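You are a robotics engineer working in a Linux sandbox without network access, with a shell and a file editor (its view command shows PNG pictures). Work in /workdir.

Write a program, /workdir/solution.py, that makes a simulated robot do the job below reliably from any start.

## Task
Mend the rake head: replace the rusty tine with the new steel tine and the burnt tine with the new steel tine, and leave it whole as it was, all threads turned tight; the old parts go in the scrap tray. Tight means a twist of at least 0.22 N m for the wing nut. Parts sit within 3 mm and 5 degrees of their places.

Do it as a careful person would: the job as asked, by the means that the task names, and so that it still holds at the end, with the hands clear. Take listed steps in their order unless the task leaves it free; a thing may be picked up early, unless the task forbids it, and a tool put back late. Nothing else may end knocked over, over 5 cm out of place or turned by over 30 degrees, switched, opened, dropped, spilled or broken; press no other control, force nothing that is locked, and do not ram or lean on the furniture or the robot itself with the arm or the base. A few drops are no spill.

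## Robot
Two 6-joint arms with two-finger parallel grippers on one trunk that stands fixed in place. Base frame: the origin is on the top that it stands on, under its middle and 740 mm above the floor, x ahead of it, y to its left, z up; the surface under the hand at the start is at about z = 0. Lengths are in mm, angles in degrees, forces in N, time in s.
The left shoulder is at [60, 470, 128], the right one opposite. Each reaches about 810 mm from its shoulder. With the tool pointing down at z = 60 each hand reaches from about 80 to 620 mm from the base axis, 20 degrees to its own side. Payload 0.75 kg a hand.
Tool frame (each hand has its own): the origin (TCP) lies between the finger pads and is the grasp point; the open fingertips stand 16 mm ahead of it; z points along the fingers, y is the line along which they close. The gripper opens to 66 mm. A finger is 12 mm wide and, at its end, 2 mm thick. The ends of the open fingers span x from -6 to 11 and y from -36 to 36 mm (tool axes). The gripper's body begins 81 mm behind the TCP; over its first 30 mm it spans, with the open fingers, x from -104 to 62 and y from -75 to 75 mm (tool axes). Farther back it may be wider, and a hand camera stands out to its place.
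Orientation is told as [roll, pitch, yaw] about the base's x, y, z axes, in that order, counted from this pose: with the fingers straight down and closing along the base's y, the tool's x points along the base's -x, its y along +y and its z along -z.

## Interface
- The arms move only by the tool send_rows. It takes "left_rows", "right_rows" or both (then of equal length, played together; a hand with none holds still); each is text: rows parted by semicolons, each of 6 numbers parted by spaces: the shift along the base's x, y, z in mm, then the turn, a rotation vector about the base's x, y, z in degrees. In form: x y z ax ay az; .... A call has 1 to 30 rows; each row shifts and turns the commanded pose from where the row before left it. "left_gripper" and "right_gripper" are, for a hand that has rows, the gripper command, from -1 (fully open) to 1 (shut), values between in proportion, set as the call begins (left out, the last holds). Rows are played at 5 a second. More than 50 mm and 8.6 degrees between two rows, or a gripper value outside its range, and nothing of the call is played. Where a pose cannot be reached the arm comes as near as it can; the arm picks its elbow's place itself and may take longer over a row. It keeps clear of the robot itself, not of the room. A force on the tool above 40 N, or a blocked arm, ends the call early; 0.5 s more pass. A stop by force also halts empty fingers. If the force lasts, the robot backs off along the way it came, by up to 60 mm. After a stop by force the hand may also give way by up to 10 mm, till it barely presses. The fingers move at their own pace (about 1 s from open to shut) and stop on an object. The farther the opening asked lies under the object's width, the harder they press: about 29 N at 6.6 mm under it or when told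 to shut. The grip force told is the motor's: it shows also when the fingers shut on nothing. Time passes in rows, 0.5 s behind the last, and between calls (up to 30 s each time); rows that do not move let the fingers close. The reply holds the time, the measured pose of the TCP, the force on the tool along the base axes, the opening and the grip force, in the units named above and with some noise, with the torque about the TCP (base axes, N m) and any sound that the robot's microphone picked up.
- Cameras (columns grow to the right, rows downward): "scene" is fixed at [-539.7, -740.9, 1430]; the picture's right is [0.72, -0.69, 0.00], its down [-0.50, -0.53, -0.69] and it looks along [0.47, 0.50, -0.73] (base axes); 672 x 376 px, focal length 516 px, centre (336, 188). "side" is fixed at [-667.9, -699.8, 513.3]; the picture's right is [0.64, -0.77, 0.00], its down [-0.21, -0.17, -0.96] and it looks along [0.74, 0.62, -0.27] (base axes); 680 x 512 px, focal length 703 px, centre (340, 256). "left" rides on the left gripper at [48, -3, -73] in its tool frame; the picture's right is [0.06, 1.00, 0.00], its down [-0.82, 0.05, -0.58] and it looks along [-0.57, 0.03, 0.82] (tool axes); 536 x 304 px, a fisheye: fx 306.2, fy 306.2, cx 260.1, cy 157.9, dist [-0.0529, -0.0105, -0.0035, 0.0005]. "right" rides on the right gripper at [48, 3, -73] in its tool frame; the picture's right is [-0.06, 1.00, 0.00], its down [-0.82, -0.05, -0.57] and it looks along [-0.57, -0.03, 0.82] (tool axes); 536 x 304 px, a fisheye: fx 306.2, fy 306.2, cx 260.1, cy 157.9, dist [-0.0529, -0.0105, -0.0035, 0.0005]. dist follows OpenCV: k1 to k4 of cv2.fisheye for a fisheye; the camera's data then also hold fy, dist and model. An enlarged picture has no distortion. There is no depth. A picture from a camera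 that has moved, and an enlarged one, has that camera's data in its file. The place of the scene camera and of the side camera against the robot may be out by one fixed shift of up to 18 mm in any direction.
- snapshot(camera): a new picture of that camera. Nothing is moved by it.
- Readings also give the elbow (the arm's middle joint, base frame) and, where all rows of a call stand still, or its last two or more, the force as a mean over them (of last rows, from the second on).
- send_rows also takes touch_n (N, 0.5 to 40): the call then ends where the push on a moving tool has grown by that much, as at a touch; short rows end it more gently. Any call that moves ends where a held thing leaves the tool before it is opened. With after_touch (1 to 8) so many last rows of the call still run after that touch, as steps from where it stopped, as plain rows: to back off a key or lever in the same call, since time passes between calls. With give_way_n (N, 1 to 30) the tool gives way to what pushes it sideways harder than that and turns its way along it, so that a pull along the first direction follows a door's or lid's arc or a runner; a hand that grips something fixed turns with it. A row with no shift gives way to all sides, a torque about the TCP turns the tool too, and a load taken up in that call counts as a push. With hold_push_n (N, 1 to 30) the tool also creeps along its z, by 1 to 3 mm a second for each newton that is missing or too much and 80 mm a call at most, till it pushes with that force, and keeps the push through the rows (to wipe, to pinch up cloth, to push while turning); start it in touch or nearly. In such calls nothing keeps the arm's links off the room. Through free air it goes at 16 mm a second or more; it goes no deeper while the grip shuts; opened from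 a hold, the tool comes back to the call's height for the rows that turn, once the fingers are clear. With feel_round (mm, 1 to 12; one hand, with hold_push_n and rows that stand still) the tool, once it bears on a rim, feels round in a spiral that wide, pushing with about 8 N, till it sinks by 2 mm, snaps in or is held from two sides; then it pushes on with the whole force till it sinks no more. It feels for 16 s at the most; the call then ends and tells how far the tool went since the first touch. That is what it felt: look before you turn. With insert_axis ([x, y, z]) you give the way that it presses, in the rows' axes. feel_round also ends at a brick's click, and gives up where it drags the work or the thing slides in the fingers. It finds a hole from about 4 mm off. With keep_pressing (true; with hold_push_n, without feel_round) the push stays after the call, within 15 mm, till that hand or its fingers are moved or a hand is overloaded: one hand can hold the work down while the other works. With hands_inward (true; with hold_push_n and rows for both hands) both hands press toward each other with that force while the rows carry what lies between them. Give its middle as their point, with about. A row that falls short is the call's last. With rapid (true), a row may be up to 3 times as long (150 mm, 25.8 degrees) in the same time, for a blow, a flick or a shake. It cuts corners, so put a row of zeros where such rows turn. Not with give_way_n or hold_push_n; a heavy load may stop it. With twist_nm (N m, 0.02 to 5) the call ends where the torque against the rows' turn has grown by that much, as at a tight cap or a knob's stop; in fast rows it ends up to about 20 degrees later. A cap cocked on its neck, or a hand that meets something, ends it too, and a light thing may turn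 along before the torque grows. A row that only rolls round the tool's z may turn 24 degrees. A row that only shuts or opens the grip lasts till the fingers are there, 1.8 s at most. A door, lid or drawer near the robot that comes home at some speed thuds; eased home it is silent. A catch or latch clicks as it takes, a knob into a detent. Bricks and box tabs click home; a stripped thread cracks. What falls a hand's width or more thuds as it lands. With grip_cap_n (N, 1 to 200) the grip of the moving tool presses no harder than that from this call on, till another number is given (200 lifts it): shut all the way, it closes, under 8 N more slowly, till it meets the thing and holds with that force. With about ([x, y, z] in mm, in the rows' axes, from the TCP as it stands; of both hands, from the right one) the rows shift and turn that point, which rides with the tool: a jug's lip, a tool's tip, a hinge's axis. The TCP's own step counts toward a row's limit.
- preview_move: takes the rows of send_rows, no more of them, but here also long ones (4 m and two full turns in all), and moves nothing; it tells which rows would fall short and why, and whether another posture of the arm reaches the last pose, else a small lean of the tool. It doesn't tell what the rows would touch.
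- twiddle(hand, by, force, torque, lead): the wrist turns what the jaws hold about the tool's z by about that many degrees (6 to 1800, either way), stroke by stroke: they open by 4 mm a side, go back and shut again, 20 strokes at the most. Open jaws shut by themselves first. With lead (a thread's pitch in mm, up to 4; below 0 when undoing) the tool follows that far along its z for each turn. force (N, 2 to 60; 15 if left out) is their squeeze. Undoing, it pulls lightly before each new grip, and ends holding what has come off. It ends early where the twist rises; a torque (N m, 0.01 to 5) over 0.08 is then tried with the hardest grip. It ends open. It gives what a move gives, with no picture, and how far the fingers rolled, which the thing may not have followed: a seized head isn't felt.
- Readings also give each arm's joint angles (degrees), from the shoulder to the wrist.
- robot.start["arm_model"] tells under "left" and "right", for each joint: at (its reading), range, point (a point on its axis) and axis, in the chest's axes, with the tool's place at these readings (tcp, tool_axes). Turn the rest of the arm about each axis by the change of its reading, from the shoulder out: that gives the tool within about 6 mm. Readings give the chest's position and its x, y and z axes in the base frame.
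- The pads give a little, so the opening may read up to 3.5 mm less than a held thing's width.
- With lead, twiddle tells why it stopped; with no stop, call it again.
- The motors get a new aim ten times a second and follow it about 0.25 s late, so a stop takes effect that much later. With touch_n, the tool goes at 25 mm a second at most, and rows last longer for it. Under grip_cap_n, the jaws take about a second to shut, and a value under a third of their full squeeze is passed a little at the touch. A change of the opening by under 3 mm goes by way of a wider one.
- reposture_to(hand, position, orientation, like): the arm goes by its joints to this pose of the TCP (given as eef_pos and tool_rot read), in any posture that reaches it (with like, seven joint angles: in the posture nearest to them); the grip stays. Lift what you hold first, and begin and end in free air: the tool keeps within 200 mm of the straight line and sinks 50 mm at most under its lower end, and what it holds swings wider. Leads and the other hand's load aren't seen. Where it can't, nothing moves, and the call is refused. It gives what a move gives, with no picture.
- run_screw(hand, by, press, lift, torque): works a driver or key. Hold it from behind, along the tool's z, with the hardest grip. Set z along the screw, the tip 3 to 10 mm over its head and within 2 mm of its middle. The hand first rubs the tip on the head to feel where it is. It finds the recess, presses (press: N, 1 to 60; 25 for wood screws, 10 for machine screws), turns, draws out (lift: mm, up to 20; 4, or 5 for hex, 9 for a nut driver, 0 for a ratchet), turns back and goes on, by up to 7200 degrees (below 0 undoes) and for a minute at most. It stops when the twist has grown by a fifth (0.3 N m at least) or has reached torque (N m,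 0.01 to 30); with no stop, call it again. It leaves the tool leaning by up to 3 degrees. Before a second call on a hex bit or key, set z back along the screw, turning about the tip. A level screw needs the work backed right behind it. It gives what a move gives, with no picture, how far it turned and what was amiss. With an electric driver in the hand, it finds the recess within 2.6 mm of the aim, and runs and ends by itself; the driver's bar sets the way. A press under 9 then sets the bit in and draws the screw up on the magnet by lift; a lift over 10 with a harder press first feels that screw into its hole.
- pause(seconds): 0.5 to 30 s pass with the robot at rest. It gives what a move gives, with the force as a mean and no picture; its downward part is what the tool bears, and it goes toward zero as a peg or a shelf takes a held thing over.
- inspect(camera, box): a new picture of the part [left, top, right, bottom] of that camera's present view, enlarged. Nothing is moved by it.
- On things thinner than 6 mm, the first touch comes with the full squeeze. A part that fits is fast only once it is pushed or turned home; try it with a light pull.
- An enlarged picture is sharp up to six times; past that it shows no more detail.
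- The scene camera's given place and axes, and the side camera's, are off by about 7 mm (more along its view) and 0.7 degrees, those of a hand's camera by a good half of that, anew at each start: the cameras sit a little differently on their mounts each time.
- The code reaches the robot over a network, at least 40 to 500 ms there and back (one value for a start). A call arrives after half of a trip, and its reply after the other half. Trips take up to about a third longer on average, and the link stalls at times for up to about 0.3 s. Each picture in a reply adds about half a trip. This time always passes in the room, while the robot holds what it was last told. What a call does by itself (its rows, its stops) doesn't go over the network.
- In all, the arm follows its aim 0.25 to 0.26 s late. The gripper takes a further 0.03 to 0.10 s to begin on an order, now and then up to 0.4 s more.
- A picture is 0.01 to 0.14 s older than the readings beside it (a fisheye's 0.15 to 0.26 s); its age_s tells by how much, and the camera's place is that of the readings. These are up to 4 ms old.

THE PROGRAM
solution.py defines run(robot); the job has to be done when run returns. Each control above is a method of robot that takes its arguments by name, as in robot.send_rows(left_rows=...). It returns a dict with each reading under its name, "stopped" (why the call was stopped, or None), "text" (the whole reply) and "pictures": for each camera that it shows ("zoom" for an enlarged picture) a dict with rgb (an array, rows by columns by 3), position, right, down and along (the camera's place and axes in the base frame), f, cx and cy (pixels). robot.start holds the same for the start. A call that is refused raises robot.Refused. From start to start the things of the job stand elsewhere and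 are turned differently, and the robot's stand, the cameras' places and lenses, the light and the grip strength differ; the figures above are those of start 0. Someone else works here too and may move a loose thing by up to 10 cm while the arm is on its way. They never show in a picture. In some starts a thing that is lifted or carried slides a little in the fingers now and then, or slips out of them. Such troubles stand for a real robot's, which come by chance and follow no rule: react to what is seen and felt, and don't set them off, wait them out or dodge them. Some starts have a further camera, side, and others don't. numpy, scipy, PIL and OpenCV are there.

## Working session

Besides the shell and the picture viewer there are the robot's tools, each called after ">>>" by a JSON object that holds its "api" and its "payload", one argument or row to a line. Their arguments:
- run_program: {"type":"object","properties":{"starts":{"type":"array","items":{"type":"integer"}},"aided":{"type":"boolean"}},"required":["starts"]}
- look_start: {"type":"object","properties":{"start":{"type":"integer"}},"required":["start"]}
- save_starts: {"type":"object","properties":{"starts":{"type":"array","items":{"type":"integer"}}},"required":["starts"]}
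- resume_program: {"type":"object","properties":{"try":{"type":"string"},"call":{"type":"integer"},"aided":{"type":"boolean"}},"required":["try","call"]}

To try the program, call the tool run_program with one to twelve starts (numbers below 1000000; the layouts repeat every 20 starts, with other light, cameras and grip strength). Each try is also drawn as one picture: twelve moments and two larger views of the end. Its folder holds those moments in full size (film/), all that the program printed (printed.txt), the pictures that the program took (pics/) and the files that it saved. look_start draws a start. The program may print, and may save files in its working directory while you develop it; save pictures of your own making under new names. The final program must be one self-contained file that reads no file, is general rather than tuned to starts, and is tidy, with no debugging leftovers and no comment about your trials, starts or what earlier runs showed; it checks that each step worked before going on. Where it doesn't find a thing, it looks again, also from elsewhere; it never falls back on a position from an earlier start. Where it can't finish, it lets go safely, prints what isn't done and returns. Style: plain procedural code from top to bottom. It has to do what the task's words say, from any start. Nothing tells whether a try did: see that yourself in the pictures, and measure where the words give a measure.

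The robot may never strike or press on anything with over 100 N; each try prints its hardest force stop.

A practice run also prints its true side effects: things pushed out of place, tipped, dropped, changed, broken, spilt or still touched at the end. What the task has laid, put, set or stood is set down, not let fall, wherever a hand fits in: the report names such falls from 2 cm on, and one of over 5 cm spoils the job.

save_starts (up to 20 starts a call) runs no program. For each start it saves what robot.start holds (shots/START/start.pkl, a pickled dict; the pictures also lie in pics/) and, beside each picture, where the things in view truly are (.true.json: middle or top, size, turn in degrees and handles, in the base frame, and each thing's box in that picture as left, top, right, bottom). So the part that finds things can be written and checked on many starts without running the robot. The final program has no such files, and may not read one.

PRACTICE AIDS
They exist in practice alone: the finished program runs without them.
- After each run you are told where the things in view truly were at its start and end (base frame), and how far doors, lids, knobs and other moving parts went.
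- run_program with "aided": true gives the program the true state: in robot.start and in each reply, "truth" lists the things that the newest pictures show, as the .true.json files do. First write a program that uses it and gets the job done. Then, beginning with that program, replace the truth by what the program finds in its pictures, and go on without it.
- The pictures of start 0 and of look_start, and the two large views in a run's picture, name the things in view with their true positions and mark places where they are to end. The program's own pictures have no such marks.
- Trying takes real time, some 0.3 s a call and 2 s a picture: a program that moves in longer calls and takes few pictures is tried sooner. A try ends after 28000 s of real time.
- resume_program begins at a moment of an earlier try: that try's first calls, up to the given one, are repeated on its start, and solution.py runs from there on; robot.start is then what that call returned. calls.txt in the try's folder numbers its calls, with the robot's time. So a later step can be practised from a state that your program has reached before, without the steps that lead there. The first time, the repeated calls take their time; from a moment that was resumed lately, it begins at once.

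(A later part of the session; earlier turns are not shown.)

```bash
cd /workdir; wc -l src/*.py; cat dev/build.sh; cat dev/top.txt; cat src/a_base.py src/a_shapes.py src/b_model.py
```

```text
   86 src/a_base.py
  122 src/a_shapes.py
  190 src/b_model.py
  389 src/c_sight.py
  255 src/d_move.py
  207 src/e_bearings.py
  250 src/f_nuts.py
  154 src/g_strip.py
  262 src/h_tines.py
   98 src/y_run.py
 2013 total
#!/bin/bash
# build.sh final | build.sh dev [resume.pkl|-] [extra.py]
cd /workdir
cat src/[a-y]*.py > solution.py
if [ "$1" != final ]; then
  if [ -n "$2" ] && [ "$2" != - ]; then echo -e "\nRESUME = '$(realpath $2)'" >> solution.py; else echo -e "\nRESUME = None" >> solution.py; fi
  echo "TOP = '$(cat dev/top.txt)'.split()" >> solution.py
  [ -n "$3" ] && cat $3 >> solution.py
  cat dev/harness.py >> solution.py
fi
python3 -m py_compile solution.py && wc -l solution.py
survey take_nut_off take_strip_off find_bad_tines scrap_tine fit_new_tine put_strip_on put_nut_on tine_test
"""Mends the rake head: wing nuts off, keeper strip off, two tines changed, strip on, nuts tight.

Lengths are in mm, angles in degrees, poses are 4 x 4 matrices in the base frame. One Kalman filter
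holds the errors of the joint readings, the cameras' mounts and the poses of all things. It is fed
by the edges that the hand cameras see, and every move is made in its corrected coordinates.
"""
import cv2
import numpy as np
from scipy.linalg import block_diag
from scipy.ndimage import gaussian_filter1d
from scipy.spatial.transform import Rotation

HANDS = ('left', 'right')
JOINTS = [0, 1, 3, 4, 5, 6]
RAD = np.pi / 180
UP = np.array([0., 0., 1.])
DOWN = np.diag([-1., 1., -1.])

WORLD = {}  # the robot, its last reading, and the filter's state and covariance
ARM = {}    # for each hand: its model, angles, commanded pose and friction
THING = {}  # for each thing: its shape, what carries it, its pose on that, its slot in the state


# ---------------------------------------------------------------- geometry

def rot(vector):
    return cv2.Rodrigues(np.asarray(vector, float) * RAD)[0]


def rotvec(rotation):
    return Rotation.from_matrix(rotation).as_rotvec(degrees=True)


def frame(position=(0, 0, 0), rotation=np.eye(3)):
    pose = np.eye(4)
    pose[:3, :3], pose[:3, 3] = rotation, position
    return pose


def apply(pose, points):
    return np.asarray(points, float) @ pose[:3, :3].T + pose[:3, 3]


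def inverse(pose):
    return frame(-pose[:3, 3] @ pose[:3, :3], pose[:3, :3].T)


def skew(v):
    return np.array([[0, -v[2], v[1]], [v[2], 0, -v[0]], [-v[1], v[0], 0]])


def norm(vectors):
    return np.linalg.norm(vectors, axis=-1)


def unit(vectors):
    return vectors / (norm(vectors)[..., None] + 1e-9)


def squared_up(rotation):
    u, _, v = np.linalg.svd(rotation)
    return u @ v


def yaw_of(pose):
    """The heading of a pose, read from its y axis so that it suits things and hands alike."""
    return np.arctan2(-pose[0, 1], pose[1, 1]) / RAD


def tilt_of(pose):
    return np.arccos(np.clip(pose[2, 2], -1, 1)) / RAD


def upright(position, yaw=0.):
    return frame(position, rot(UP * yaw))


def raised(pose, height):
    return frame(UP * height) @ pose


def gap(pose, goal):
    """The shift and the turn that lead from a pose to a goal."""
    return np.r_[goal[:3, 3] - pose[:3, 3], rotvec(goal[:3, :3] @ pose[:3, :3].T)]


# ---------------------------------------------------------------- the shapes of the things

TABLE, GREEN, TAN, BROWN, RED, UNKNOWN = range(6)
CHROMA = np.array([[-.22, .22], [-.38, -.2], [.2, -.42], [.42, -.5], [.75, -.05], [0, 0]])  # log R/G, log B/G

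STUDS = (-160, 0, 160)
TINE_HOLES = range(-180, 181, 40)
BEAM_TOP, STRIP_SEAT, NUT_SEAT, STUD_TOP = 108, 120, 134, 148
TINE_LENGTH, HEAD_HEIGHT = 97, 12
TRAY_FLOOR = 4
STRIP_HEIGHT, PITCH = 14, 1.25


def outline(corners, spacing, *more):
    """Samples (point, direction, and whatever more is given) along a line of corners."""
    rows = []
    for a, b in zip(np.array(corners[:-1], float), np.array(corners[1:], float)):
        count = max(1, round(norm(b - a) / spacing))
        rows += [[*a + (b - a) * (i + .5) / count, *unit(b - a), *more] for i in range(count)]
    return rows


def rectangle(x0, x1, y0, y1, z):
    return [(x0, y0, z), (x0, y1, z), (x1, y1, z), (x1, y0, z), (x0, y0, z)]


def lathe(profile, rims):
    """The contour of a turned part, from its (radius, height) profile and the corners that show as rims.

    A sample shows while the cosine between its facing and the way to the eye is within its two bounds.
    """
    rows = []
    for i, ((r0, z0), (r1, z1)) in enumerate(zip(profile, profile[1:])):
        for angle in np.arange(0, 360, 10):
            turn = rot(UP * angle)
            facing = turn @ unit(np.array([z0 - z1, 0., r1 - r0]))
            rows += outline([turn @ (r0, 0, z0), turn @ (r1, 0, z1)], 1.5, *facing, -.07, .07)
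            rows += [[*turn @ (profile[k][0], 0, profile[k][1]), *turn[:, 1], *facing, 0, 1]
                     for k in (i, i + 1) if rims.get(k) in (i, 'both')]
    return rows


def wings(profile, half):
    """The contour of two flat wings along y, from their (radius, height) profile and half thickness."""
    rows = []
    for side in (-1, 1):
        for x in (-half, half):
            rows += outline([(x, side * r, z) for r, z in profile], 1.2, np.sign(x), 0, 0, 0, 1)
        for (r0, z0), (r1, z1) in zip(profile, profile[1:]):
            corners = [(-half, side * r0, z0), (-half, side * r1, z1), (half, side * r1, z1), (half, side * r0, z0)]
            rows += outline(corners + corners[:1], 1.5, *unit(np.array([0., side * (z0 - z1), r1 - r0])), .1, 1)
    return rows


def mirrored(boxes):
    return [box for k, x0, x1, y0, y1, z0, z1 in boxes
            for box in ((k, x0, x1, y0, y1, z0, z1), (k, x0, x1, -y1, -y0, z0, z1))]


def shape(boxes, contour=(), **more):
    """Boxes are (colour, x0, x1, y0, y1, z0, z1); those of a known colour give edges. A shape may also have

    patches: flat faces (colour, x0, x1, y0, y1, z) by which it is told from afar;
    shows: the score from which its contour counts as seen;  grip: the opening that is read while it is held;
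    rests: its poses when it lies along y on a level surface.
    """
    edges, hull = [], []
    for colour, x0, x1, y0, y1, z0, z1 in boxes:
        if colour != UNKNOWN:
            posts = [[(x, y, z0), (x, y, z1)] for x in (x0, x1) for y in (y0, y1)]
            for corners in posts + [rectangle(x0, x1, y0, y1, z) for z in (z0, z1)]:
                edges += outline(corners, 3.5, 0)
        hull += [(x, y, z) for x in np.linspace(x0, x1, 2 + int(x1 - x0) // 20)
                 for y in np.linspace(y0, y1, 2 + int(y1 - y0) // 20) for z in np.linspace(z0, z1, 2 + int(z1 - z0) // 30)]
    return dict(more, boxes=np.array(boxes, float), edges=np.array(edges), hull=np.array(hull), contour=np.array(contour))


STAND = shape([(BROWN, -45, 45, -250, 250, 0, 12), (BROWN, 45, 154, -25, 25, 0, 12),
               (UNKNOWN, 126, 156, -27, 27, 12, 100)]
              + mirrored([(BROWN, -34.6, 34.6, 197.4, 235.3, 12, 80), (BROWN, -34.6, -21, 197.4, 235.3, 80, 99.6),
                          (BROWN, 21, 34.6, 197.4, 235.3, 80, 99.6), (BROWN, -21, 21, 221, 235.3, 80, 99.6)]),
              patches=[(GREEN, -15, 15, -205, 205, NUT_SEAT), (GREEN, 20, 150, -13, 13, 102)])
RAKE = shape([(TAN, -20, 20, -220, 220, 80, BEAM_TOP), (UNKNOWN, 20, 152, -14, 14, 80, BEAM_TOP)]
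             + [(UNKNOWN, -4, 4, y - 4, y + 4, BEAM_TOP, STUD_TOP) for y in STUDS]
             + [(UNKNOWN, -6.5, 6.5, y - 6.5, y + 6.5, BEAM_TOP, STRIP_SEAT - .1) for y in TINE_HOLES]
             + [(UNKNOWN, -4, 4, y - 4, y + 4, 23, 80) for y in TINE_HOLES])
STRIP = shape([(GREEN, -15, 15, -205, 205, 0, STRIP_HEIGHT)], patches=[(GREEN, -15, 15, -205, 205, 10)])
STRIP_END = shape([(GREEN, -15, 15, -45, 160, 0, STRIP_HEIGHT)], grip=29)
BLOCK = shape([(BROWN, -45, 45, -50, 50, 0, 70)], patches=[(BROWN, -50, 50, -52, 52, 35)])
TRAY = shape(mirrored([(UNKNOWN, -75, 75, 74, 80, 0, 30)]) + [(UNKNOWN, x, x + 6, -80, 80, 0, 30) for x in (-75, 69)],
             patches=[(RED, -78, 78, -78, 78, 16)])
HAND = shape([(UNKNOWN, -104, 62, -75, 75, -125, -81)])
TRUNK = shape([(UNKNOWN, -46, 46, -46, 46, 0, 75), (UNKNOWN, -25, 25, -25, 25, 75, 700)]
              + mirrored([(UNKNOWN, -45, 165, 365, 575, 0, 70), (UNKNOWN, -10, 130, 400, 540, 70, 250)]))
NUT = shape([(UNKNOWN, -8.5, 8.5, -8.5, 8.5, 0, 11), (UNKNOWN, -2.2, 2.2, -20, 20, 2, 21)],
            lathe([(4.6, 10.7), (8.1, 10.4), (8.4, 9.7), (8.4, 0)], {0: 0, 1: 0, 3: 2})
            + wings([(6.5, 10.7), (12.1, 20), (17, 21), (20, 17.6), (19.6, 10.8), (14, 3.8), (8.3, 2.2)], 2.15),
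            shows=.42, grip=37.3,
            rests=[upright((0, 0, 0), yaw) @ rest for yaw in (0, 180, 25, 205, -25, 155) for rest in (
                frame(), frame((-10, 0, 12.5), rot((0, 120, 0))),
                *[frame((-10, 0, 8.4), rot((0, 90, 0)) @ rot(UP * roll)) for roll in (-18, 18)])])
TINE = shape([(UNKNOWN, -6.5, 6.5, -6.5, 6.5, -HEAD_HEIGHT, 0), (UNKNOWN, -3.5, 3.5, -3.5, 3.5, -TINE_LENGTH, -HEAD_HEIGHT)],
             lathe([(5.5, 0), (6.5, -1), (6.5, -12)], {0: 0, 2: 1}) + lathe([(3.5, -22), (3.5, -81), (1.2, -97)], {2: 1}),
             shows=.36, grip=11.5,
             rests=[upright((0, 0, 0), yaw) @ frame((0, y, 7), rot((-87.5, 0, 0))) for y in (43, 35, 51) for yaw in (0, 180)])
STRIP_HOLE = shape([], lathe([(4.6, 0), (6, 0)], {0: 0}), shows=.42)
BEAM_HOLE = shape([], lathe([(4, 0), (6, 0)], {0: 0}), shows=.42)
STUD = shape([], lathe([(2.8, 0), (2.9, 0), (4, -1.5), (4, -14)], {0: 0}), shows=.42)


def fingers(opening):
    """The fingers as stepped boxes, and the outline of their dark tips with the step in brightness across it."""
    rows, y = [], opening / 2 - .19
    for side in (-1, 1):
        for corners, spacing in (([(7.5, y, 16), (0, y, 16.1)], .5), ([(-1.8, y + .2, 14.1), (-12.26, y + 3.2, -14)], 2),
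                                 ([(12.8, y + 10.7, -4), (9, y + 3.85, 13.7)], 2)):
            rows += outline([(x, side * across, z) for x, across, z in corners], spacing, -side * .5)
    steps = [(UNKNOWN, -1.5 - .37 * b, 9 + .215 * b, y - .5 + .1 * a, y + 3.5 + .39 * b, 16.5 - b, 16.5 - a)
             for a, b in ((0, 4), (4, 10), (10, 18), (18, 28), (28, 40), (40, 54))]
    return shape(mirrored(steps + [(UNKNOWN, -30, 22, y + 5, y + 40, -81, -37)]), tips=np.array(rows))


# ---------------------------------------------------------------- the arms and the filter

JOINT_OFFSET = [1.5, 1.5, 1.5, 2.5, 2.5, 4]  # spread of each reading's fixed error
JOINT_FLEX = [0, .8, .8, .4, .5, 0]          # ... of its error under the arm's weight
JOINT_DRIFT = [.1, .12, .15, .2, .2, .25]    # ... of what changes from posture to posture
JOINT_PLAY = [.1, .05, .05, .1, .1, .15]     # ... of what changes with the way it last turned

# The friction model of an arm: each joint's dead band, its fixed sag, its sag under weight, and a drift in height.
FRICTION_GUESS = [.27, .7, .45, .12, .25, .25] + [0, -.1, .3, 0, -1.3, .3] + [0] * 6 + [0]
FRICTION_SPREAD = [.08, .2, .2, .06, .1, .1] + [.1, .3, .3, .1, .6, .3] + [0, .5, .5, .3, 1, 0] + [3]
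FRICTION_DRIFT = [.005] * 6 + [.02, .03, .03, .02, .04, .04] + [0] * 6 + [.35]


def kinematics(hand, angles):
    """The tool's pose at these angles, and the twist that one degree of each joint gives."""
    arm, pose, twists = ARM[hand], np.eye(4), []
    for axis, point, angle in zip(arm['axes'], arm['points'], angles - arm['zero']):
        direction, turn = pose[:3, :3] @ axis, rot(axis * angle)
        twists.append([*skew(apply(pose, point)) @ direction * RAD, *direction])
        pose = pose @ frame(point - turn @ point, turn)
    return pose @ arm['tool'], np.array(twists).T


def jacobian(twists, point):
    return np.vstack([twists[:3] - skew(point) @ twists[3:] * RAD, twists[3:]])


def angles_for(hand, goal, angles):
    """The joint angles near the given ones that put the tool at the goal, or None."""
    for _ in range(25):
        pose, twists = kinematics(hand, angles)
        error = gap(pose, goal)
        if np.abs(error).max() < .005:
            return angles
        step = np.linalg.lstsq(jacobian(twists, pose[:3, 3]), error, rcond=None)[0]
        angles = angles + step * min(1, 15 / np.abs(step).max())
    return None


def levers(hand, angles):
    """How hard the hand's weight turns each joint, as a share of the most it can."""
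    pose, twists = kinematics(hand, angles)
    return jacobian(twists, apply(pose, (0, 0, -100)))[2] / RAD / 500


def misreading(hand, angles):
    """The matrix that turns an arm's part of the state into the errors of its joint readings."""
    return np.hstack([np.eye(6), np.eye(6), np.diag(levers(hand, angles)), np.diag(ARM[hand]['heading'])])


def joint_errors(hand, angles):
    return misreading(hand, angles) @ WORLD['state'][ARM[hand]['slot']]


def new_slot(spread):
    start = len(WORLD['state'])
    WORLD['state'] = np.r_[WORLD['state'], np.zeros(len(spread))]
    WORLD['cov'] = block_diag(WORLD['cov'], np.diag(np.square(spread)))
    return np.arange(start, start + len(spread))


def note(name, form, on, pose, spread=0):
    """Notes a thing afresh at a pose on its carrier (None: the table), known to within a spread."""
    slot = THING[name]['slot'] if name in THING else new_slot(np.zeros(6))
    WORLD['state'][slot] = WORLD['cov'][slot] = WORLD['cov'][:, slot] = 0
    THING[name] = dict(shape=form, on=on, pose=pose, slot=slot)
    loosen(name, spread)


def loosen(name, spread):
    slot = THING[name]['slot']
    WORLD['cov'][slot, slot] += np.square(spread)


def unsettle(hand, millimetres):
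    """Makes the filter less sure of where a hand truly is."""
    slot = ARM[hand]['slot'][:6]
    WORLD['cov'][slot, slot] += np.square(JOINT_DRIFT) * millimetres ** 2


def put(name, on, pose):
    """Notes a known thing on a carrier, at a pose in the base frame."""
    note(name, THING[name]['shape'], on, inverse(pose_of(on)) @ pose)


def lose(name):
    """Notes that a thing has to be searched for, beginning where it was last."""
    put(name, None, pose_of(name))
    THING[name]['lost'] = True


def whereabouts(name):
    return 'lost' if 'lost' in THING[name] else THING[name]['on'] or 'table'


def locate(name):
    """The true pose of a hand or a thing, and the twist that each number of the state gives it."""
    state = WORLD['state']
    if name is None:
        return np.eye(4), np.zeros((6, len(state)))
    if name in HANDS:
        arm, effect = ARM[name], np.zeros((6, len(state)))
        matrix = misreading(name, arm['angles'])
        pose, twists = kinematics(name, arm['angles'] + matrix @ state[arm['slot']])
        effect[:, arm['slot']] = twists @ matrix
        return pose, effect
    thing = THING[name]
    pose, effect = locate(thing['on'])
    offset = state[thing['slot']]
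    pose = pose @ thing['pose'] @ frame(offset[:3], rot(offset[3:]))
    turn = pose[:3, :3]
    effect[:, thing['slot']] += np.block([[turn, skew(pose[:3, 3]) @ turn * RAD], [0 * turn, turn]])
    return pose, effect


def pose_of(name):
    return locate(name)[0]


def memory():
    """All that the filter believes now, for recall."""
    return WORLD['state'].copy(), WORLD['cov'].copy(), {name: dict(thing) for name, thing in THING.items()}


def recall(belief):
    WORLD['state'], WORLD['cov'] = belief[0].copy(), belief[1].copy()
    THING.clear()
    THING.update({name: dict(thing) for name, thing in belief[2].items()})


def set_read_pose(hand, pose, guess):
    """Takes in a new reading of a tool's pose; the farther it went, the less its drift is known."""
    arm = ARM[hand]
    angles = angles_for(hand, pose, guess)
    angles = guess if angles is None else angles
    moved = angles - arm['angles']
    arm['heading'] = np.clip(arm['heading'] + moved / .15, -1, 1)
    kept, slot = np.exp(-norm(moved * [1, 1, 1, .5, .5, .1]) / 60), arm['slot'][:6]
    WORLD['state'][slot] *= kept
    WORLD['cov'][slot] *= kept
    WORLD['cov'][:, slot] *= kept
    WORLD['cov'][slot, slot] += (1 - kept ** 2) * np.square(JOINT_DRIFT)
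    arm['angles'] = angles


def read_pose(reading, hand):
    turn = Rotation.from_euler('xyz', reading[hand + '_tool_rot'], degrees=True).as_matrix()
    return frame(reading[hand + '_eef_pos'], turn @ DOWN)


def camera_pose(picture):
    return frame(picture['position'], squared_up(np.column_stack([picture[k] for k in ('right', 'down', 'along')])))


def reading_of(hand, name):
    return WORLD['reading'][hand + '_' + name]


def take_reading(reading):
    WORLD['reading'] = reading
    for hand in HANDS:
        set_read_pose(hand, read_pose(reading, hand), np.array(reading_of(hand, 'joint angles'))[JOINTS])
        THING[hand + ' fingers']['shape'] = fingers(reading_of(hand, 'gripper_width'))


def set_up(robot):
    start = robot.start
    WORLD.update(robot=robot, reading=start, state=np.zeros(0), cov=np.zeros((0, 0)))
    ARM.clear()
    THING.clear()
    chest = frame(start['chest position'], squared_up(np.transpose(start['chest axes'])))
    for hand in HANDS:
        model, pose, picture = start['arm_model'][hand], read_pose(start, hand), start['pictures'][hand]
        axes, points, zero, limits = (np.array(model[k], float)[JOINTS] for k in ('axis', 'point', 'at', 'range'))
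        ARM[hand] = dict(
            axes=unit(axes) @ chest[:3, :3].T, points=apply(chest, points), zero=zero, limits=limits,
            tool=chest @ frame(model['tcp'], squared_up(np.transpose(model['tool_axes']))),
            angles=zero, heading=np.zeros(6), lens=lens_of(picture), mount=inverse(pose) @ camera_pose(picture),
            friction=np.array(FRICTION_GUESS, float), friction_cov=np.diag(np.square(FRICTION_SPREAD)),
            command=frame(pose[:3, 3] + UP * 3, DOWN) if tilt_of(pose) > 176 and abs(yaw_of(pose)) < 2 else pose, eased=False,
            slot=new_slot(JOINT_DRIFT + JOINT_OFFSET + JOINT_FLEX + JOINT_PLAY))
        mount = ARM[hand]['mount']
        note(hand + ' mount', shape([]), hand, frame(mount[:3, 3]), [4, 4, 6, .5, .5, .5])
        note(hand + ' camera', shape([]), hand + ' mount', frame(rotation=mount[:3, :3]))
        note(hand + ' body', HAND, hand, frame())
        note(hand + ' fingers', fingers(66), hand, frame())
    note('trunk', TRUNK, None, frame())
    take_reading(start)
```

```bash
cd /workdir; cat src/c_sight.py
```

```text
# ---------------------------------------------------------------- pictures

def lens_of(picture):
    return dict(f=picture['f'], centre=np.array([picture['cx'], picture['cy']]) - .5, dist=picture.get('dist'),
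                size=np.array(picture['rgb'].shape[1::-1]))


def fisheye(angle, k):
    s = angle * angle
    return 1 + s * (k[0] + s * (k[1] + s * (k[2] + s * k[3])))


def project(view, points):
    q = apply(inverse(view['pose']), points)
    if view['dist'] is None:
        scale = 1 / np.maximum(q[..., 2], 1e-3)
    else:
        radius = norm(q[..., :2]) + 1e-9
        angle = np.arctan2(radius, q[..., 2])
        scale = np.where(angle < 1.35, angle * fisheye(angle, view['dist']), 100) / radius
    return q[..., :2] * (scale * view['f'])[..., None] + view['centre']


def rays(view, pixels):
    plane = (pixels - view['centre']) / view['f']
    if view['dist'] is not None:
        radius = angle = norm(plane) + 1e-9
        for _ in range(6):
            angle = np.minimum(radius / fisheye(angle, view['dist']), 1.5)
        plane = plane * (np.tan(angle) / radius)[..., None]
    return unit(np.concatenate([plane, np.ones_like(plane[..., :1])], -1)) @ view['pose'][:3, :3].T


def sample(image, pixels):
    """The image at a two-dimensional array of pixel places; zero outside of it."""
    return cv2.remap(image, np.clip(pixels, -9, 9999).astype(np.float32), None, cv2.INTER_LINEAR)


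def chroma(rgb):
    level = np.log(rgb + 6)
    return level[..., ::2] - level[..., 1:2]


def features(rgb):
    return np.concatenate([np.log(rgb.mean(-1, keepdims=True) + 20), chroma(rgb)], -1)


def view_of(hand, picture):
    set_read_pose(hand, camera_pose(picture) @ inverse(ARM[hand]['mount']), ARM[hand]['angles'])
    return dict(lens_of(picture), hand=hand, rgb=picture['rgb'].astype(np.float32), pose=pose_of(hand + ' camera'))


def take(hand, around=None, width=170):
    """A new picture from a hand: the whole view, or so many pixels round a point, enlarged."""
    if around is None:
        return view_of(hand, WORLD['robot'].snapshot(camera=hand)['pictures'][hand])
    lens = dict(ARM[hand]['lens'], pose=pose_of(hand + ' camera'))
    corner = np.clip(project(lens, around) - width / 2, 0, lens['size'] - width).astype(int).tolist()
    box = corner + [corner[0] + width, corner[1] + width]
    return view_of(hand, WORLD['robot'].inspect(camera=hand, box=box)['pictures']['zoom'])


# ---------------------------------------------------------------- fitting the shapes to their edges

def solids(leave_out=()):
    """The boxes of the things, each lot with the transform that leads into its frame."""
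    return {name: (inverse(pose_of(name)), thing['shape']['boxes'])
            for name, thing in THING.items() if len(thing['shape']['boxes']) and name not in leave_out and 'lost' not in thing}


def cast(bodies, origin, directions):
    """How far each ray goes among the bodies, the colour that it meets, and whether that faces up."""
    reach = np.where(directions[:, 2] < -1e-3, -origin[2] / np.minimum(directions[:, 2], -1e-3), np.inf)
    colour, level = np.where(reach < 900, TABLE, UNKNOWN), np.ones(len(reach), bool)
    for into, boxes in bodies:
        local = (directions @ into[:3, :3].T + 1e-9)[:, None]
        low, high = ((boxes[:, k::2] - apply(into, origin)) / local for k in (1, 2))
        faces, leave = np.minimum(low, high), np.maximum(low, high).min(-1)
        hits = np.where((leave > faces.max(-1)) & (faces.max(-1) > 0), faces.max(-1), np.inf)
        nearer, box = hits.min(1) < reach, hits.argmin(1)
        colour = np.where(nearer, boxes[box, 0].astype(int), colour)
        level = np.where(nearer, faces[np.arange(len(box)), box].argmax(-1) == 2, level)
        reach = np.minimum(reach, hits.min(1))
    return reach, colour, level


def visible_edges(view, name, bodies):
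    """The edge samples of a thing that should show, with the change of colour expected across each.

    Side faces take on the colour of what is near them, so they count against the table only.
    """
    pose, eye = pose_of(name), view['pose'][:3, 3]
    edges = THING[name]['shape'].get('tips', THING[name]['shape']['edges'])
    local, along, brightness = edges[:, :3], edges[:, 3:6] @ pose[:3, :3].T, edges[:, 6]
    points = apply(pose, local)
    pixels, distance = project(view, points), norm(points - eye)
    tangent = project(view, points + along / 2) - pixels
    keep = (pixels > 4).all(1) & (pixels < view['size'] - 5).all(1) & (norm(tangent) > .1 * view['f'] / distance)
    local, points, pixels, distance, brightness, tangent = (
        a[keep] for a in (local, points, pixels, distance, brightness, unit(tangent)))
    normal = tangent[:, ::-1] * [1, -1]
    others = [body for other, body in bodies.items() if other != name]
    by_colour = brightness == 0
    keep = cast(others, eye, unit(points - eye))[0] > distance - .5
    keep &= ~by_colour | (cast(bodies.values(), eye, unit(points - eye))[0] > distance - .3)
    _, (far_a, a, b, far_b), level = zip(*(cast(bodies.values(), eye, rays(view, pixels + normal * s)) for s in (-3, -.3, .3, 3)))
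    keep &= ~by_colour | ((a != b) & (a != UNKNOWN) & (b != UNKNOWN) & (a == far_a) & (b == far_b)
                          & ((a == TABLE) | (b == TABLE) | (level[1] & level[2])))
    change = np.column_stack([brightness, (CHROMA[b] - CHROMA[a]) * by_colour[:, None]])
    return [a[keep] for a in (local, pixels, tangent, normal, change)]


def match_edges(view, pixels, tangent, normal, change, reach):
    """Where each edge really lies, sought along its normal, and whether it was found."""
    steps = np.arange(-np.ceil(reach.max()) - 5, np.ceil(reach.max()) + 5.1, .5)
    line = pixels[:, None] + steps[None, :, None] * normal[:, None]
    profile = sum(sample(view['rgb'], line + k * tangent[:, None]) for k in (-1, 0, 1)) / 3
    smooth = gaussian_filter1d(profile, 1.5, axis=1)
    feature = features(smooth)
    rise, way = feature[:, 8:] - feature[:, :-8], unit(change)
    strength = (rise * way[:, None]).sum(-1) - .7 * np.abs(np.cross(rise, way[:, None])[..., 0])
    strength = strength / norm(change)[:, None]
    score = np.tanh(strength) * np.exp(-.3 * (steps[4:-4] / reach[:, None]) ** 2)
    best = np.where(np.abs(steps[4:-4]) <= reach[:, None], score, -1).argmax(1).clip(2, len(steps) - 11)
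    rows = np.arange(len(best))
    window = profile[rows[:, None], best[:, None] + np.arange(-2, 11)]
    a, b = window[:, :2].mean(1), window[:, -2:].mean(1)
    by_colour = change[:, 0] == 0
    axis = unit(np.where(by_colour[:, None], unit(b) - unit(a), b - a))
    contrast = ((b - a) * axis).sum(1)
    share = (((window - a[:, None]) * axis[:, None]).sum(-1) / np.maximum(contrast, 1e-3)[:, None]).clip(-.1, 1.1)
    offset = steps[best + 4] + (.5 - share.mean(1)) * 6.5
    found = (strength[rows, best] > .3) & (contrast > 4) & (~by_colour | (np.minimum(a.max(1), b.max(1)) > 35))
    return pixels + normal * offset[:, None], found


def linearise(view, name, local, normal):
    """The pixels of a thing's points, and how each number of the state moves them along the normals."""
    view['pose'], camera_effect = locate(view['hand'] + ' camera')
    pose, effect = locate(name)
    points = apply(pose, local)
    pixels = project(view, points)
    slope = np.column_stack([((project(view, points + step / 100) - pixels) * normal).sum(1) * 100
                             for step in np.eye(3)])
    return pixels, np.hstack([slope, np.cross(points, slope) * RAD]) @ (effect - camera_effect), norm(slope)


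def gain(slopes, weights):
    """The Kalman gain for measurements with these slopes and weights."""
    cov = WORLD['cov']
    return np.linalg.solve(np.eye(len(cov)) + cov @ ((slopes.T * weights) @ slopes), cov) @ (slopes.T * weights)


def learn(slopes, errors, weights):
    factor = gain(slopes, weights)
    cov = WORLD['cov'] - factor @ slopes @ WORLD['cov']
    WORLD.update(state=WORLD['state'] + factor @ errors, cov=(cov + cov.T) / 2)


def fit(view, names, needed=()):
    """Fits the named things to a picture. It is undone unless the needed ones were seen well.

    The errors along one edge go together, so the filter is told to grow less sure than their number suggests.
    """
    prior, share = WORLD['state'].copy(), {}
    for narrowing in (1, .6, .35, .2, .1, 0):
        view['pose'], bodies, matches = pose_of(view['hand'] + ' camera'), solids([view['hand'] + ' body', 'trunk']), {}
        for name in names:
            local, pixels, tangent, normal, change = visible_edges(view, name, bodies)
            if len(local) >= 8:
                slopes = linearise(view, name, local, normal)[1]
                spread = np.sqrt(((slopes @ WORLD['cov']) * slopes).sum(1).clip(0))
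                reach = 3 + narrowing * np.minimum(3 * spread, 45)
                seen, found = match_edges(view, pixels, tangent, normal, change, reach)
                matches[name] = local, normal, seen, found, reach
        for softness in (2, 3, 4, 6) if matches else ():
            parts = []
            for name, (local, normal, seen, found, reach) in matches.items():
                pixels, slopes, scale = linearise(view, name, local, normal)
                error, noise = ((seen - pixels) * normal).sum(1), np.hypot(.4, .15 * scale)
                width = np.maximum(reach / softness, 2 * noise)
                parts.append((slopes, error, found / (1 + (error / width) ** 2) ** 2 / (.4 * noise * width)))
                share[name] = np.mean(found & (np.abs(error) < 2 * noise))
            slopes, errors, weights = (np.concatenate(part) for part in zip(*parts))
            WORLD['state'] = prior + gain(slopes, weights) @ (errors + slopes @ (WORLD['state'] - prior))
    view.update(share=share, matches=matches)
    good = bool(matches) and all(name in matches and share[name] > .45 for name in needed)
    if good:
        learn(slopes, 0 * errors, weights / 12)
    else:
        WORLD['state'] = prior
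    view['pose'] = pose_of(view['hand'] + ' camera')
    return good


def pinpoint(view, form, start, spread, floor):
    """How well a small part's contour meets a picture, and at which pose within a spread round a start.

    Whatever of it is below the floor is taken as hidden.
    """
    contour, spread = form['contour'], np.array(spread, float)
    eye, draw = view['pose'][:3, 3], np.random.default_rng(0)
    scale = view['f'] / norm(start[:3, 3] - eye)
    mean, width, shown = np.zeros(6), np.eye(6), 0.
    for blur in np.geomspace(.55 * scale, 1, 7).clip(1):
        image = features(cv2.GaussianBlur(view['rgb'], None, blur))
        slopes = [cv2.Sobel(image, -1, *way) * blur / 8 for way in ((1, 0), (0, 1))]
        pose = start @ frame((mean * spread)[:3], rot((mean * spread)[3:]))
        points = apply(pose, contour[:, :3])
        facing = (contour[:, 6:9] @ pose[:3, :3].T * unit(eye - points)).sum(1)
        pixels = project(view, points)
        tangent = project(view, points + contour[:, 3:6] @ pose[:3, :3].T / 2) - pixels
        keep = (facing > contour[:, 9]) & (facing < contour[:, 10]) & (points[:, 2] > floor)
        keep &= (pixels > 2).all(1) & (pixels < view['size'] - 3).all(1)
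        if keep.sum() < 12:
            return 0., start
        weight, (tx, ty) = norm(tangent[keep]), unit(tangent[keep]).T[..., None]
        trials = mean + draw.normal(size=(1200, 6)) @ width.T
        turns = Rotation.from_rotvec((trials * spread)[:, 3:], degrees=True).as_matrix()
        places = project(view, apply(start, contour[keep, :3] @ turns.swapaxes(1, 2) + (trials * spread)[:, None, :3]))
        gx, gy = (sample(slope, places) for slope in slopes)
        strength = (norm(gx * ty - gy * tx) - norm(gx * tx + gy * ty)).clip(0)
        scores = strength / (strength + .04) @ weight / weight.sum()
        best = np.argsort(.002 * (trials ** 2).sum(1) - scores)[:40]
        width = np.linalg.cholesky(1.2 * np.cov(trials[best].T) + .1 * width @ width.T)
        mean, shown = trials[best].mean(0), scores[best].mean()
    return shown, start @ frame((mean * spread)[:3], rot((mean * spread)[3:]))


def spot(view, form, guesses, spread, floor=-1):
    """The pose at which a picture shows a small part, sought from one guess after another; or None."""
    score, pose = form['shows'], None
    for guess in guesses:
        score, pose = max((score, pose), pinpoint(view, form, guess, spread, floor), key=lambda trial: trial[0])
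        if score > .52:
            break
    return pose


def see(view, name, guesses, spread, floor=-1):
    """Spots a part and notes it where it shows, on the same carrier; returns whether it does."""
    pose = spot(view, THING[name]['shape'], guesses, spread, floor)
    if pose is not None:
        put(name, THING[name]['on'], pose)
    return pose is not None


def confirm(view, name, point, seen, depth=np.inf):
    """Tells the filter where a point of a thing shows: well across the line of sight, to within a depth along it."""
    pose, effect = locate(name)
    axes = np.linalg.svd([seen - view['pose'][:3, 3]])[2]
    error = axes @ (seen - apply(pose, point))
    unsettle(view['hand'], .7 * norm(error[1:]))
    learn(axes @ jacobian(effect - locate(view['hand'] + ' camera')[1], seen)[:3], error, 1 / np.square([depth, .2, .2]))
    view['pose'] = pose_of(view['hand'] + ' camera')


def anchor(view, name, form, point, floor=-1):
    """Spots a stud, a hole or a head at a point of a thing and tells the filter; returns whether it shows."""
    pose = spot(view, form, [pose_of(name) @ frame(point)], [2.5, 2.5, 0, 0, 0, 0], floor)
    if pose is not None:
        confirm(view, name, point, pose[:3, 3])
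    return pose is not None


def look(hand, needed=()):
    """Takes a picture and fits the wooden parts and the open fingers; view['good'] tells if the needed ones showed."""
    view, names = take(hand), [name for name in solids() if len(THING[name]['shape']['edges'])]
    view['good'] = fit(view, names + [hand + ' fingers'] * (reading_of(hand, 'grasp_force') < 3), needed)
    return view


# ---------------------------------------------------------------- finding things from afar

def colour_map(view, colour):
    """1 where a picture has the colour, -1 where it has another, 0 where it is too dark to tell."""
    rgb = cv2.GaussianBlur(view['rgb'], None, 1)
    nearest = norm(chroma(rgb)[:, :, None] - CHROMA).argmin(-1)
    same = np.isin(nearest, [TAN, BROWN] if colour == BROWN else [colour])
    return np.where(rgb.max(-1) < 45, 0, 2 * same - 1).astype(np.float32)


def share_in(view, colour, points):
    """The share of these points that have a colour, of those that the hands do not hide."""
    eye, pixels = view['pose'][:3, 3], project(view, points)
    in_hands = solids([name for name in THING if carrier_of(name) not in HANDS] + [view['hand'] + ' body'])
    free = cast(in_hands.values(), eye, unit(points - eye))[0] > norm(points - eye) - 1
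    evidence = sample(colour_map(view, colour), pixels[None])[0][free]
    return (evidence > .5).sum() / max((np.abs(evidence) > .5).sum(), len(points) / 5)


def oddities(view):
    """Where something small stands out from a plain, level surface, and which way it is longest."""
    plain = cv2.medianBlur(view['rgb'].astype(np.uint8), 31).astype(np.float32)
    odd = norm(features(cv2.GaussianBlur(view['rgb'], None, 1)) - features(plain)) > .2
    pixels, eye = np.argwhere(odd)[:, ::-1], view['pose'][:3, 3]
    directions = rays(view, pixels)
    reach, colour, level = cast(solids([view['hand'] + ' body']).values(), eye, directions)
    odd[odd] = (colour != UNKNOWN) & level
    labels = cv2.connectedComponents(cv2.dilate(odd.astype(np.uint8), np.ones((5, 5))))[1][tuple(pixels.T[::-1])]
    for label in np.unique(labels[labels > 0]):
        part = (labels == label) & (colour != UNKNOWN) & level
        height = np.median(eye[2] + reach[part] * directions[part, 2])
        points = eye + directions[part] * ((height + 6 - eye[2]) / directions[part, 2:])
        middle = points.mean(0)
        if 60 < part.sum() * (norm(middle - eye) / view['f']) ** 2 < 2500 and part.sum() > 8:
            _, sizes, axes = np.linalg.svd(points - middle, full_matrices=False)
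            yield upright((*middle[:2], height), np.arctan2(-axes[0, 0], axes[0, 1]) / RAD), 3.5 * sizes[0] / part.sum() ** .5


def table_grid(height, step):
    x, y = np.meshgrid(np.arange(0, 600, step), np.arange(-700, 700, step), indexing='ij')
    return np.stack([x, y, np.full(x.shape, float(height))], -1)


def distance_to(bodies, points):
    """How far each point is from the nearest of the bodies."""
    least = np.full(points.shape[:-1], np.inf)
    for into, boxes in bodies:
        local = apply(into, points)[..., None, :]
        least = np.minimum(least, norm(np.maximum(boxes[:, 1::2] - local, local - boxes[:, 2::2]).clip(0)).min(-1))
    return least


def search(view, name, form, yaws, step=4):
    """The upright pose on the table at which a shape's patches best meet a picture's colours, or None."""
    places = table_grid(0, step)
    scores = np.zeros((len(yaws), *places.shape[:2]), np.float32)
    others = solids([n for n in THING if carrier_of(n) in (name, *HANDS)])
    for weight, (colour, x0, x1, y0, y1, height) in zip((1, .25), form['patches']):
        evidence = sample(colour_map(view, colour), project(view, table_grid(height, step)))
        half = int(np.hypot(max(-x0, x1), max(-y0, y1)) + 20) // step
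        cells = np.stack(np.meshgrid(*[np.arange(-half, half + 1) * step] * 2, [0], indexing='ij'), -1)[:, :, 0]
        for score, yaw in zip(scores, yaws):
            local = cells @ rot(UP * yaw)
            outside = np.maximum(np.array([x0, y0]) - local[..., :2], local[..., :2] - [x1, y1]).max(-1)
            inner, ring = outside < 0, (outside > step) & (outside < 18)
            kernel = (inner / inner.sum() - .7 * ring / ring.sum()).astype(np.float32)
            score += weight * cv2.filter2D(evidence, -1, kernel, borderType=cv2.BORDER_CONSTANT)
    scores[:, distance_to(others.values(), places) < 25] = -1
    turn, i, j = np.unravel_index(scores.argmax(), scores.shape)
    return upright(places[i, j], yaws[turn]) if scores.max() > .65 else None


def carrier_of(name):
    """The hand or the thing on the table that a thing rests on in the end."""
    return name if name in HANDS or THING[name]['on'] is None else carrier_of(THING[name]['on'])


def sighted(view, name, seen):
    """Tells the filter that a picture shows a thing at about this place and heading."""
    pose, effect = locate(name)
    slopes = jacobian(effect - locate(view['hand'] + ' camera')[1], pose[:3, 3])[[0, 1, 5]]
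    learn(slopes, gap(pose, seen)[[0, 1, 5]], 1 / np.square([6, 6, 2]))
    view['pose'] = pose_of(view['hand'] + ' camera')


def find_fingers(view):
    """Finds where a camera really sits on its hand, from the dark tips of the fingers; returns whether they show."""
    before, name, slot = memory(), view['hand'] + ' fingers', THING[view['hand'] + ' mount']['slot'][:3]
    local, _, _, normal, change = visible_edges(view, name, {})
    grid = np.meshgrid(np.arange(-14, 14, .8), np.arange(-14, 14, .8), np.arange(-24, 24, 2))
    shifts = np.stack(grid, -1).reshape(-1, 3) @ ARM[view['hand']]['mount'][:3, :3].T
    pixels = project(view, apply(pose_of(name), local - shifts[:, None]))
    level = features(cv2.GaussianBlur(view['rgb'], None, 1))[..., 0]
    rise = (sample(level, pixels + 2 * normal) - sample(level, pixels - 2 * normal)) / change[:, 0]
    learn(np.eye(len(WORLD['state']))[slot], shifts[np.tanh(rise).mean(1).argmax()], np.full(3, 2.))
    if fit(view, [name], [name]) and view['share'][name] > .75:
        return True
    recall(before)
    return False


def best_fit(view, names, guesses):
    """Fits things from each of several guesses at the first one's pose; keeps the best, if any is good."""
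    before = memory()
    score, belief = .6, before
    for guess in guesses:
        sighted(view, names[0], guess)
        if fit(view, names, names[:1]) and view['share'][names[0]] > score:
            score, belief = view['share'][names[0]], memory()
        recall(before)
        if score > .88:
            break
    recall(belief)
    view['pose'] = pose_of(view['hand'] + ' camera')
    return belief is not before
```

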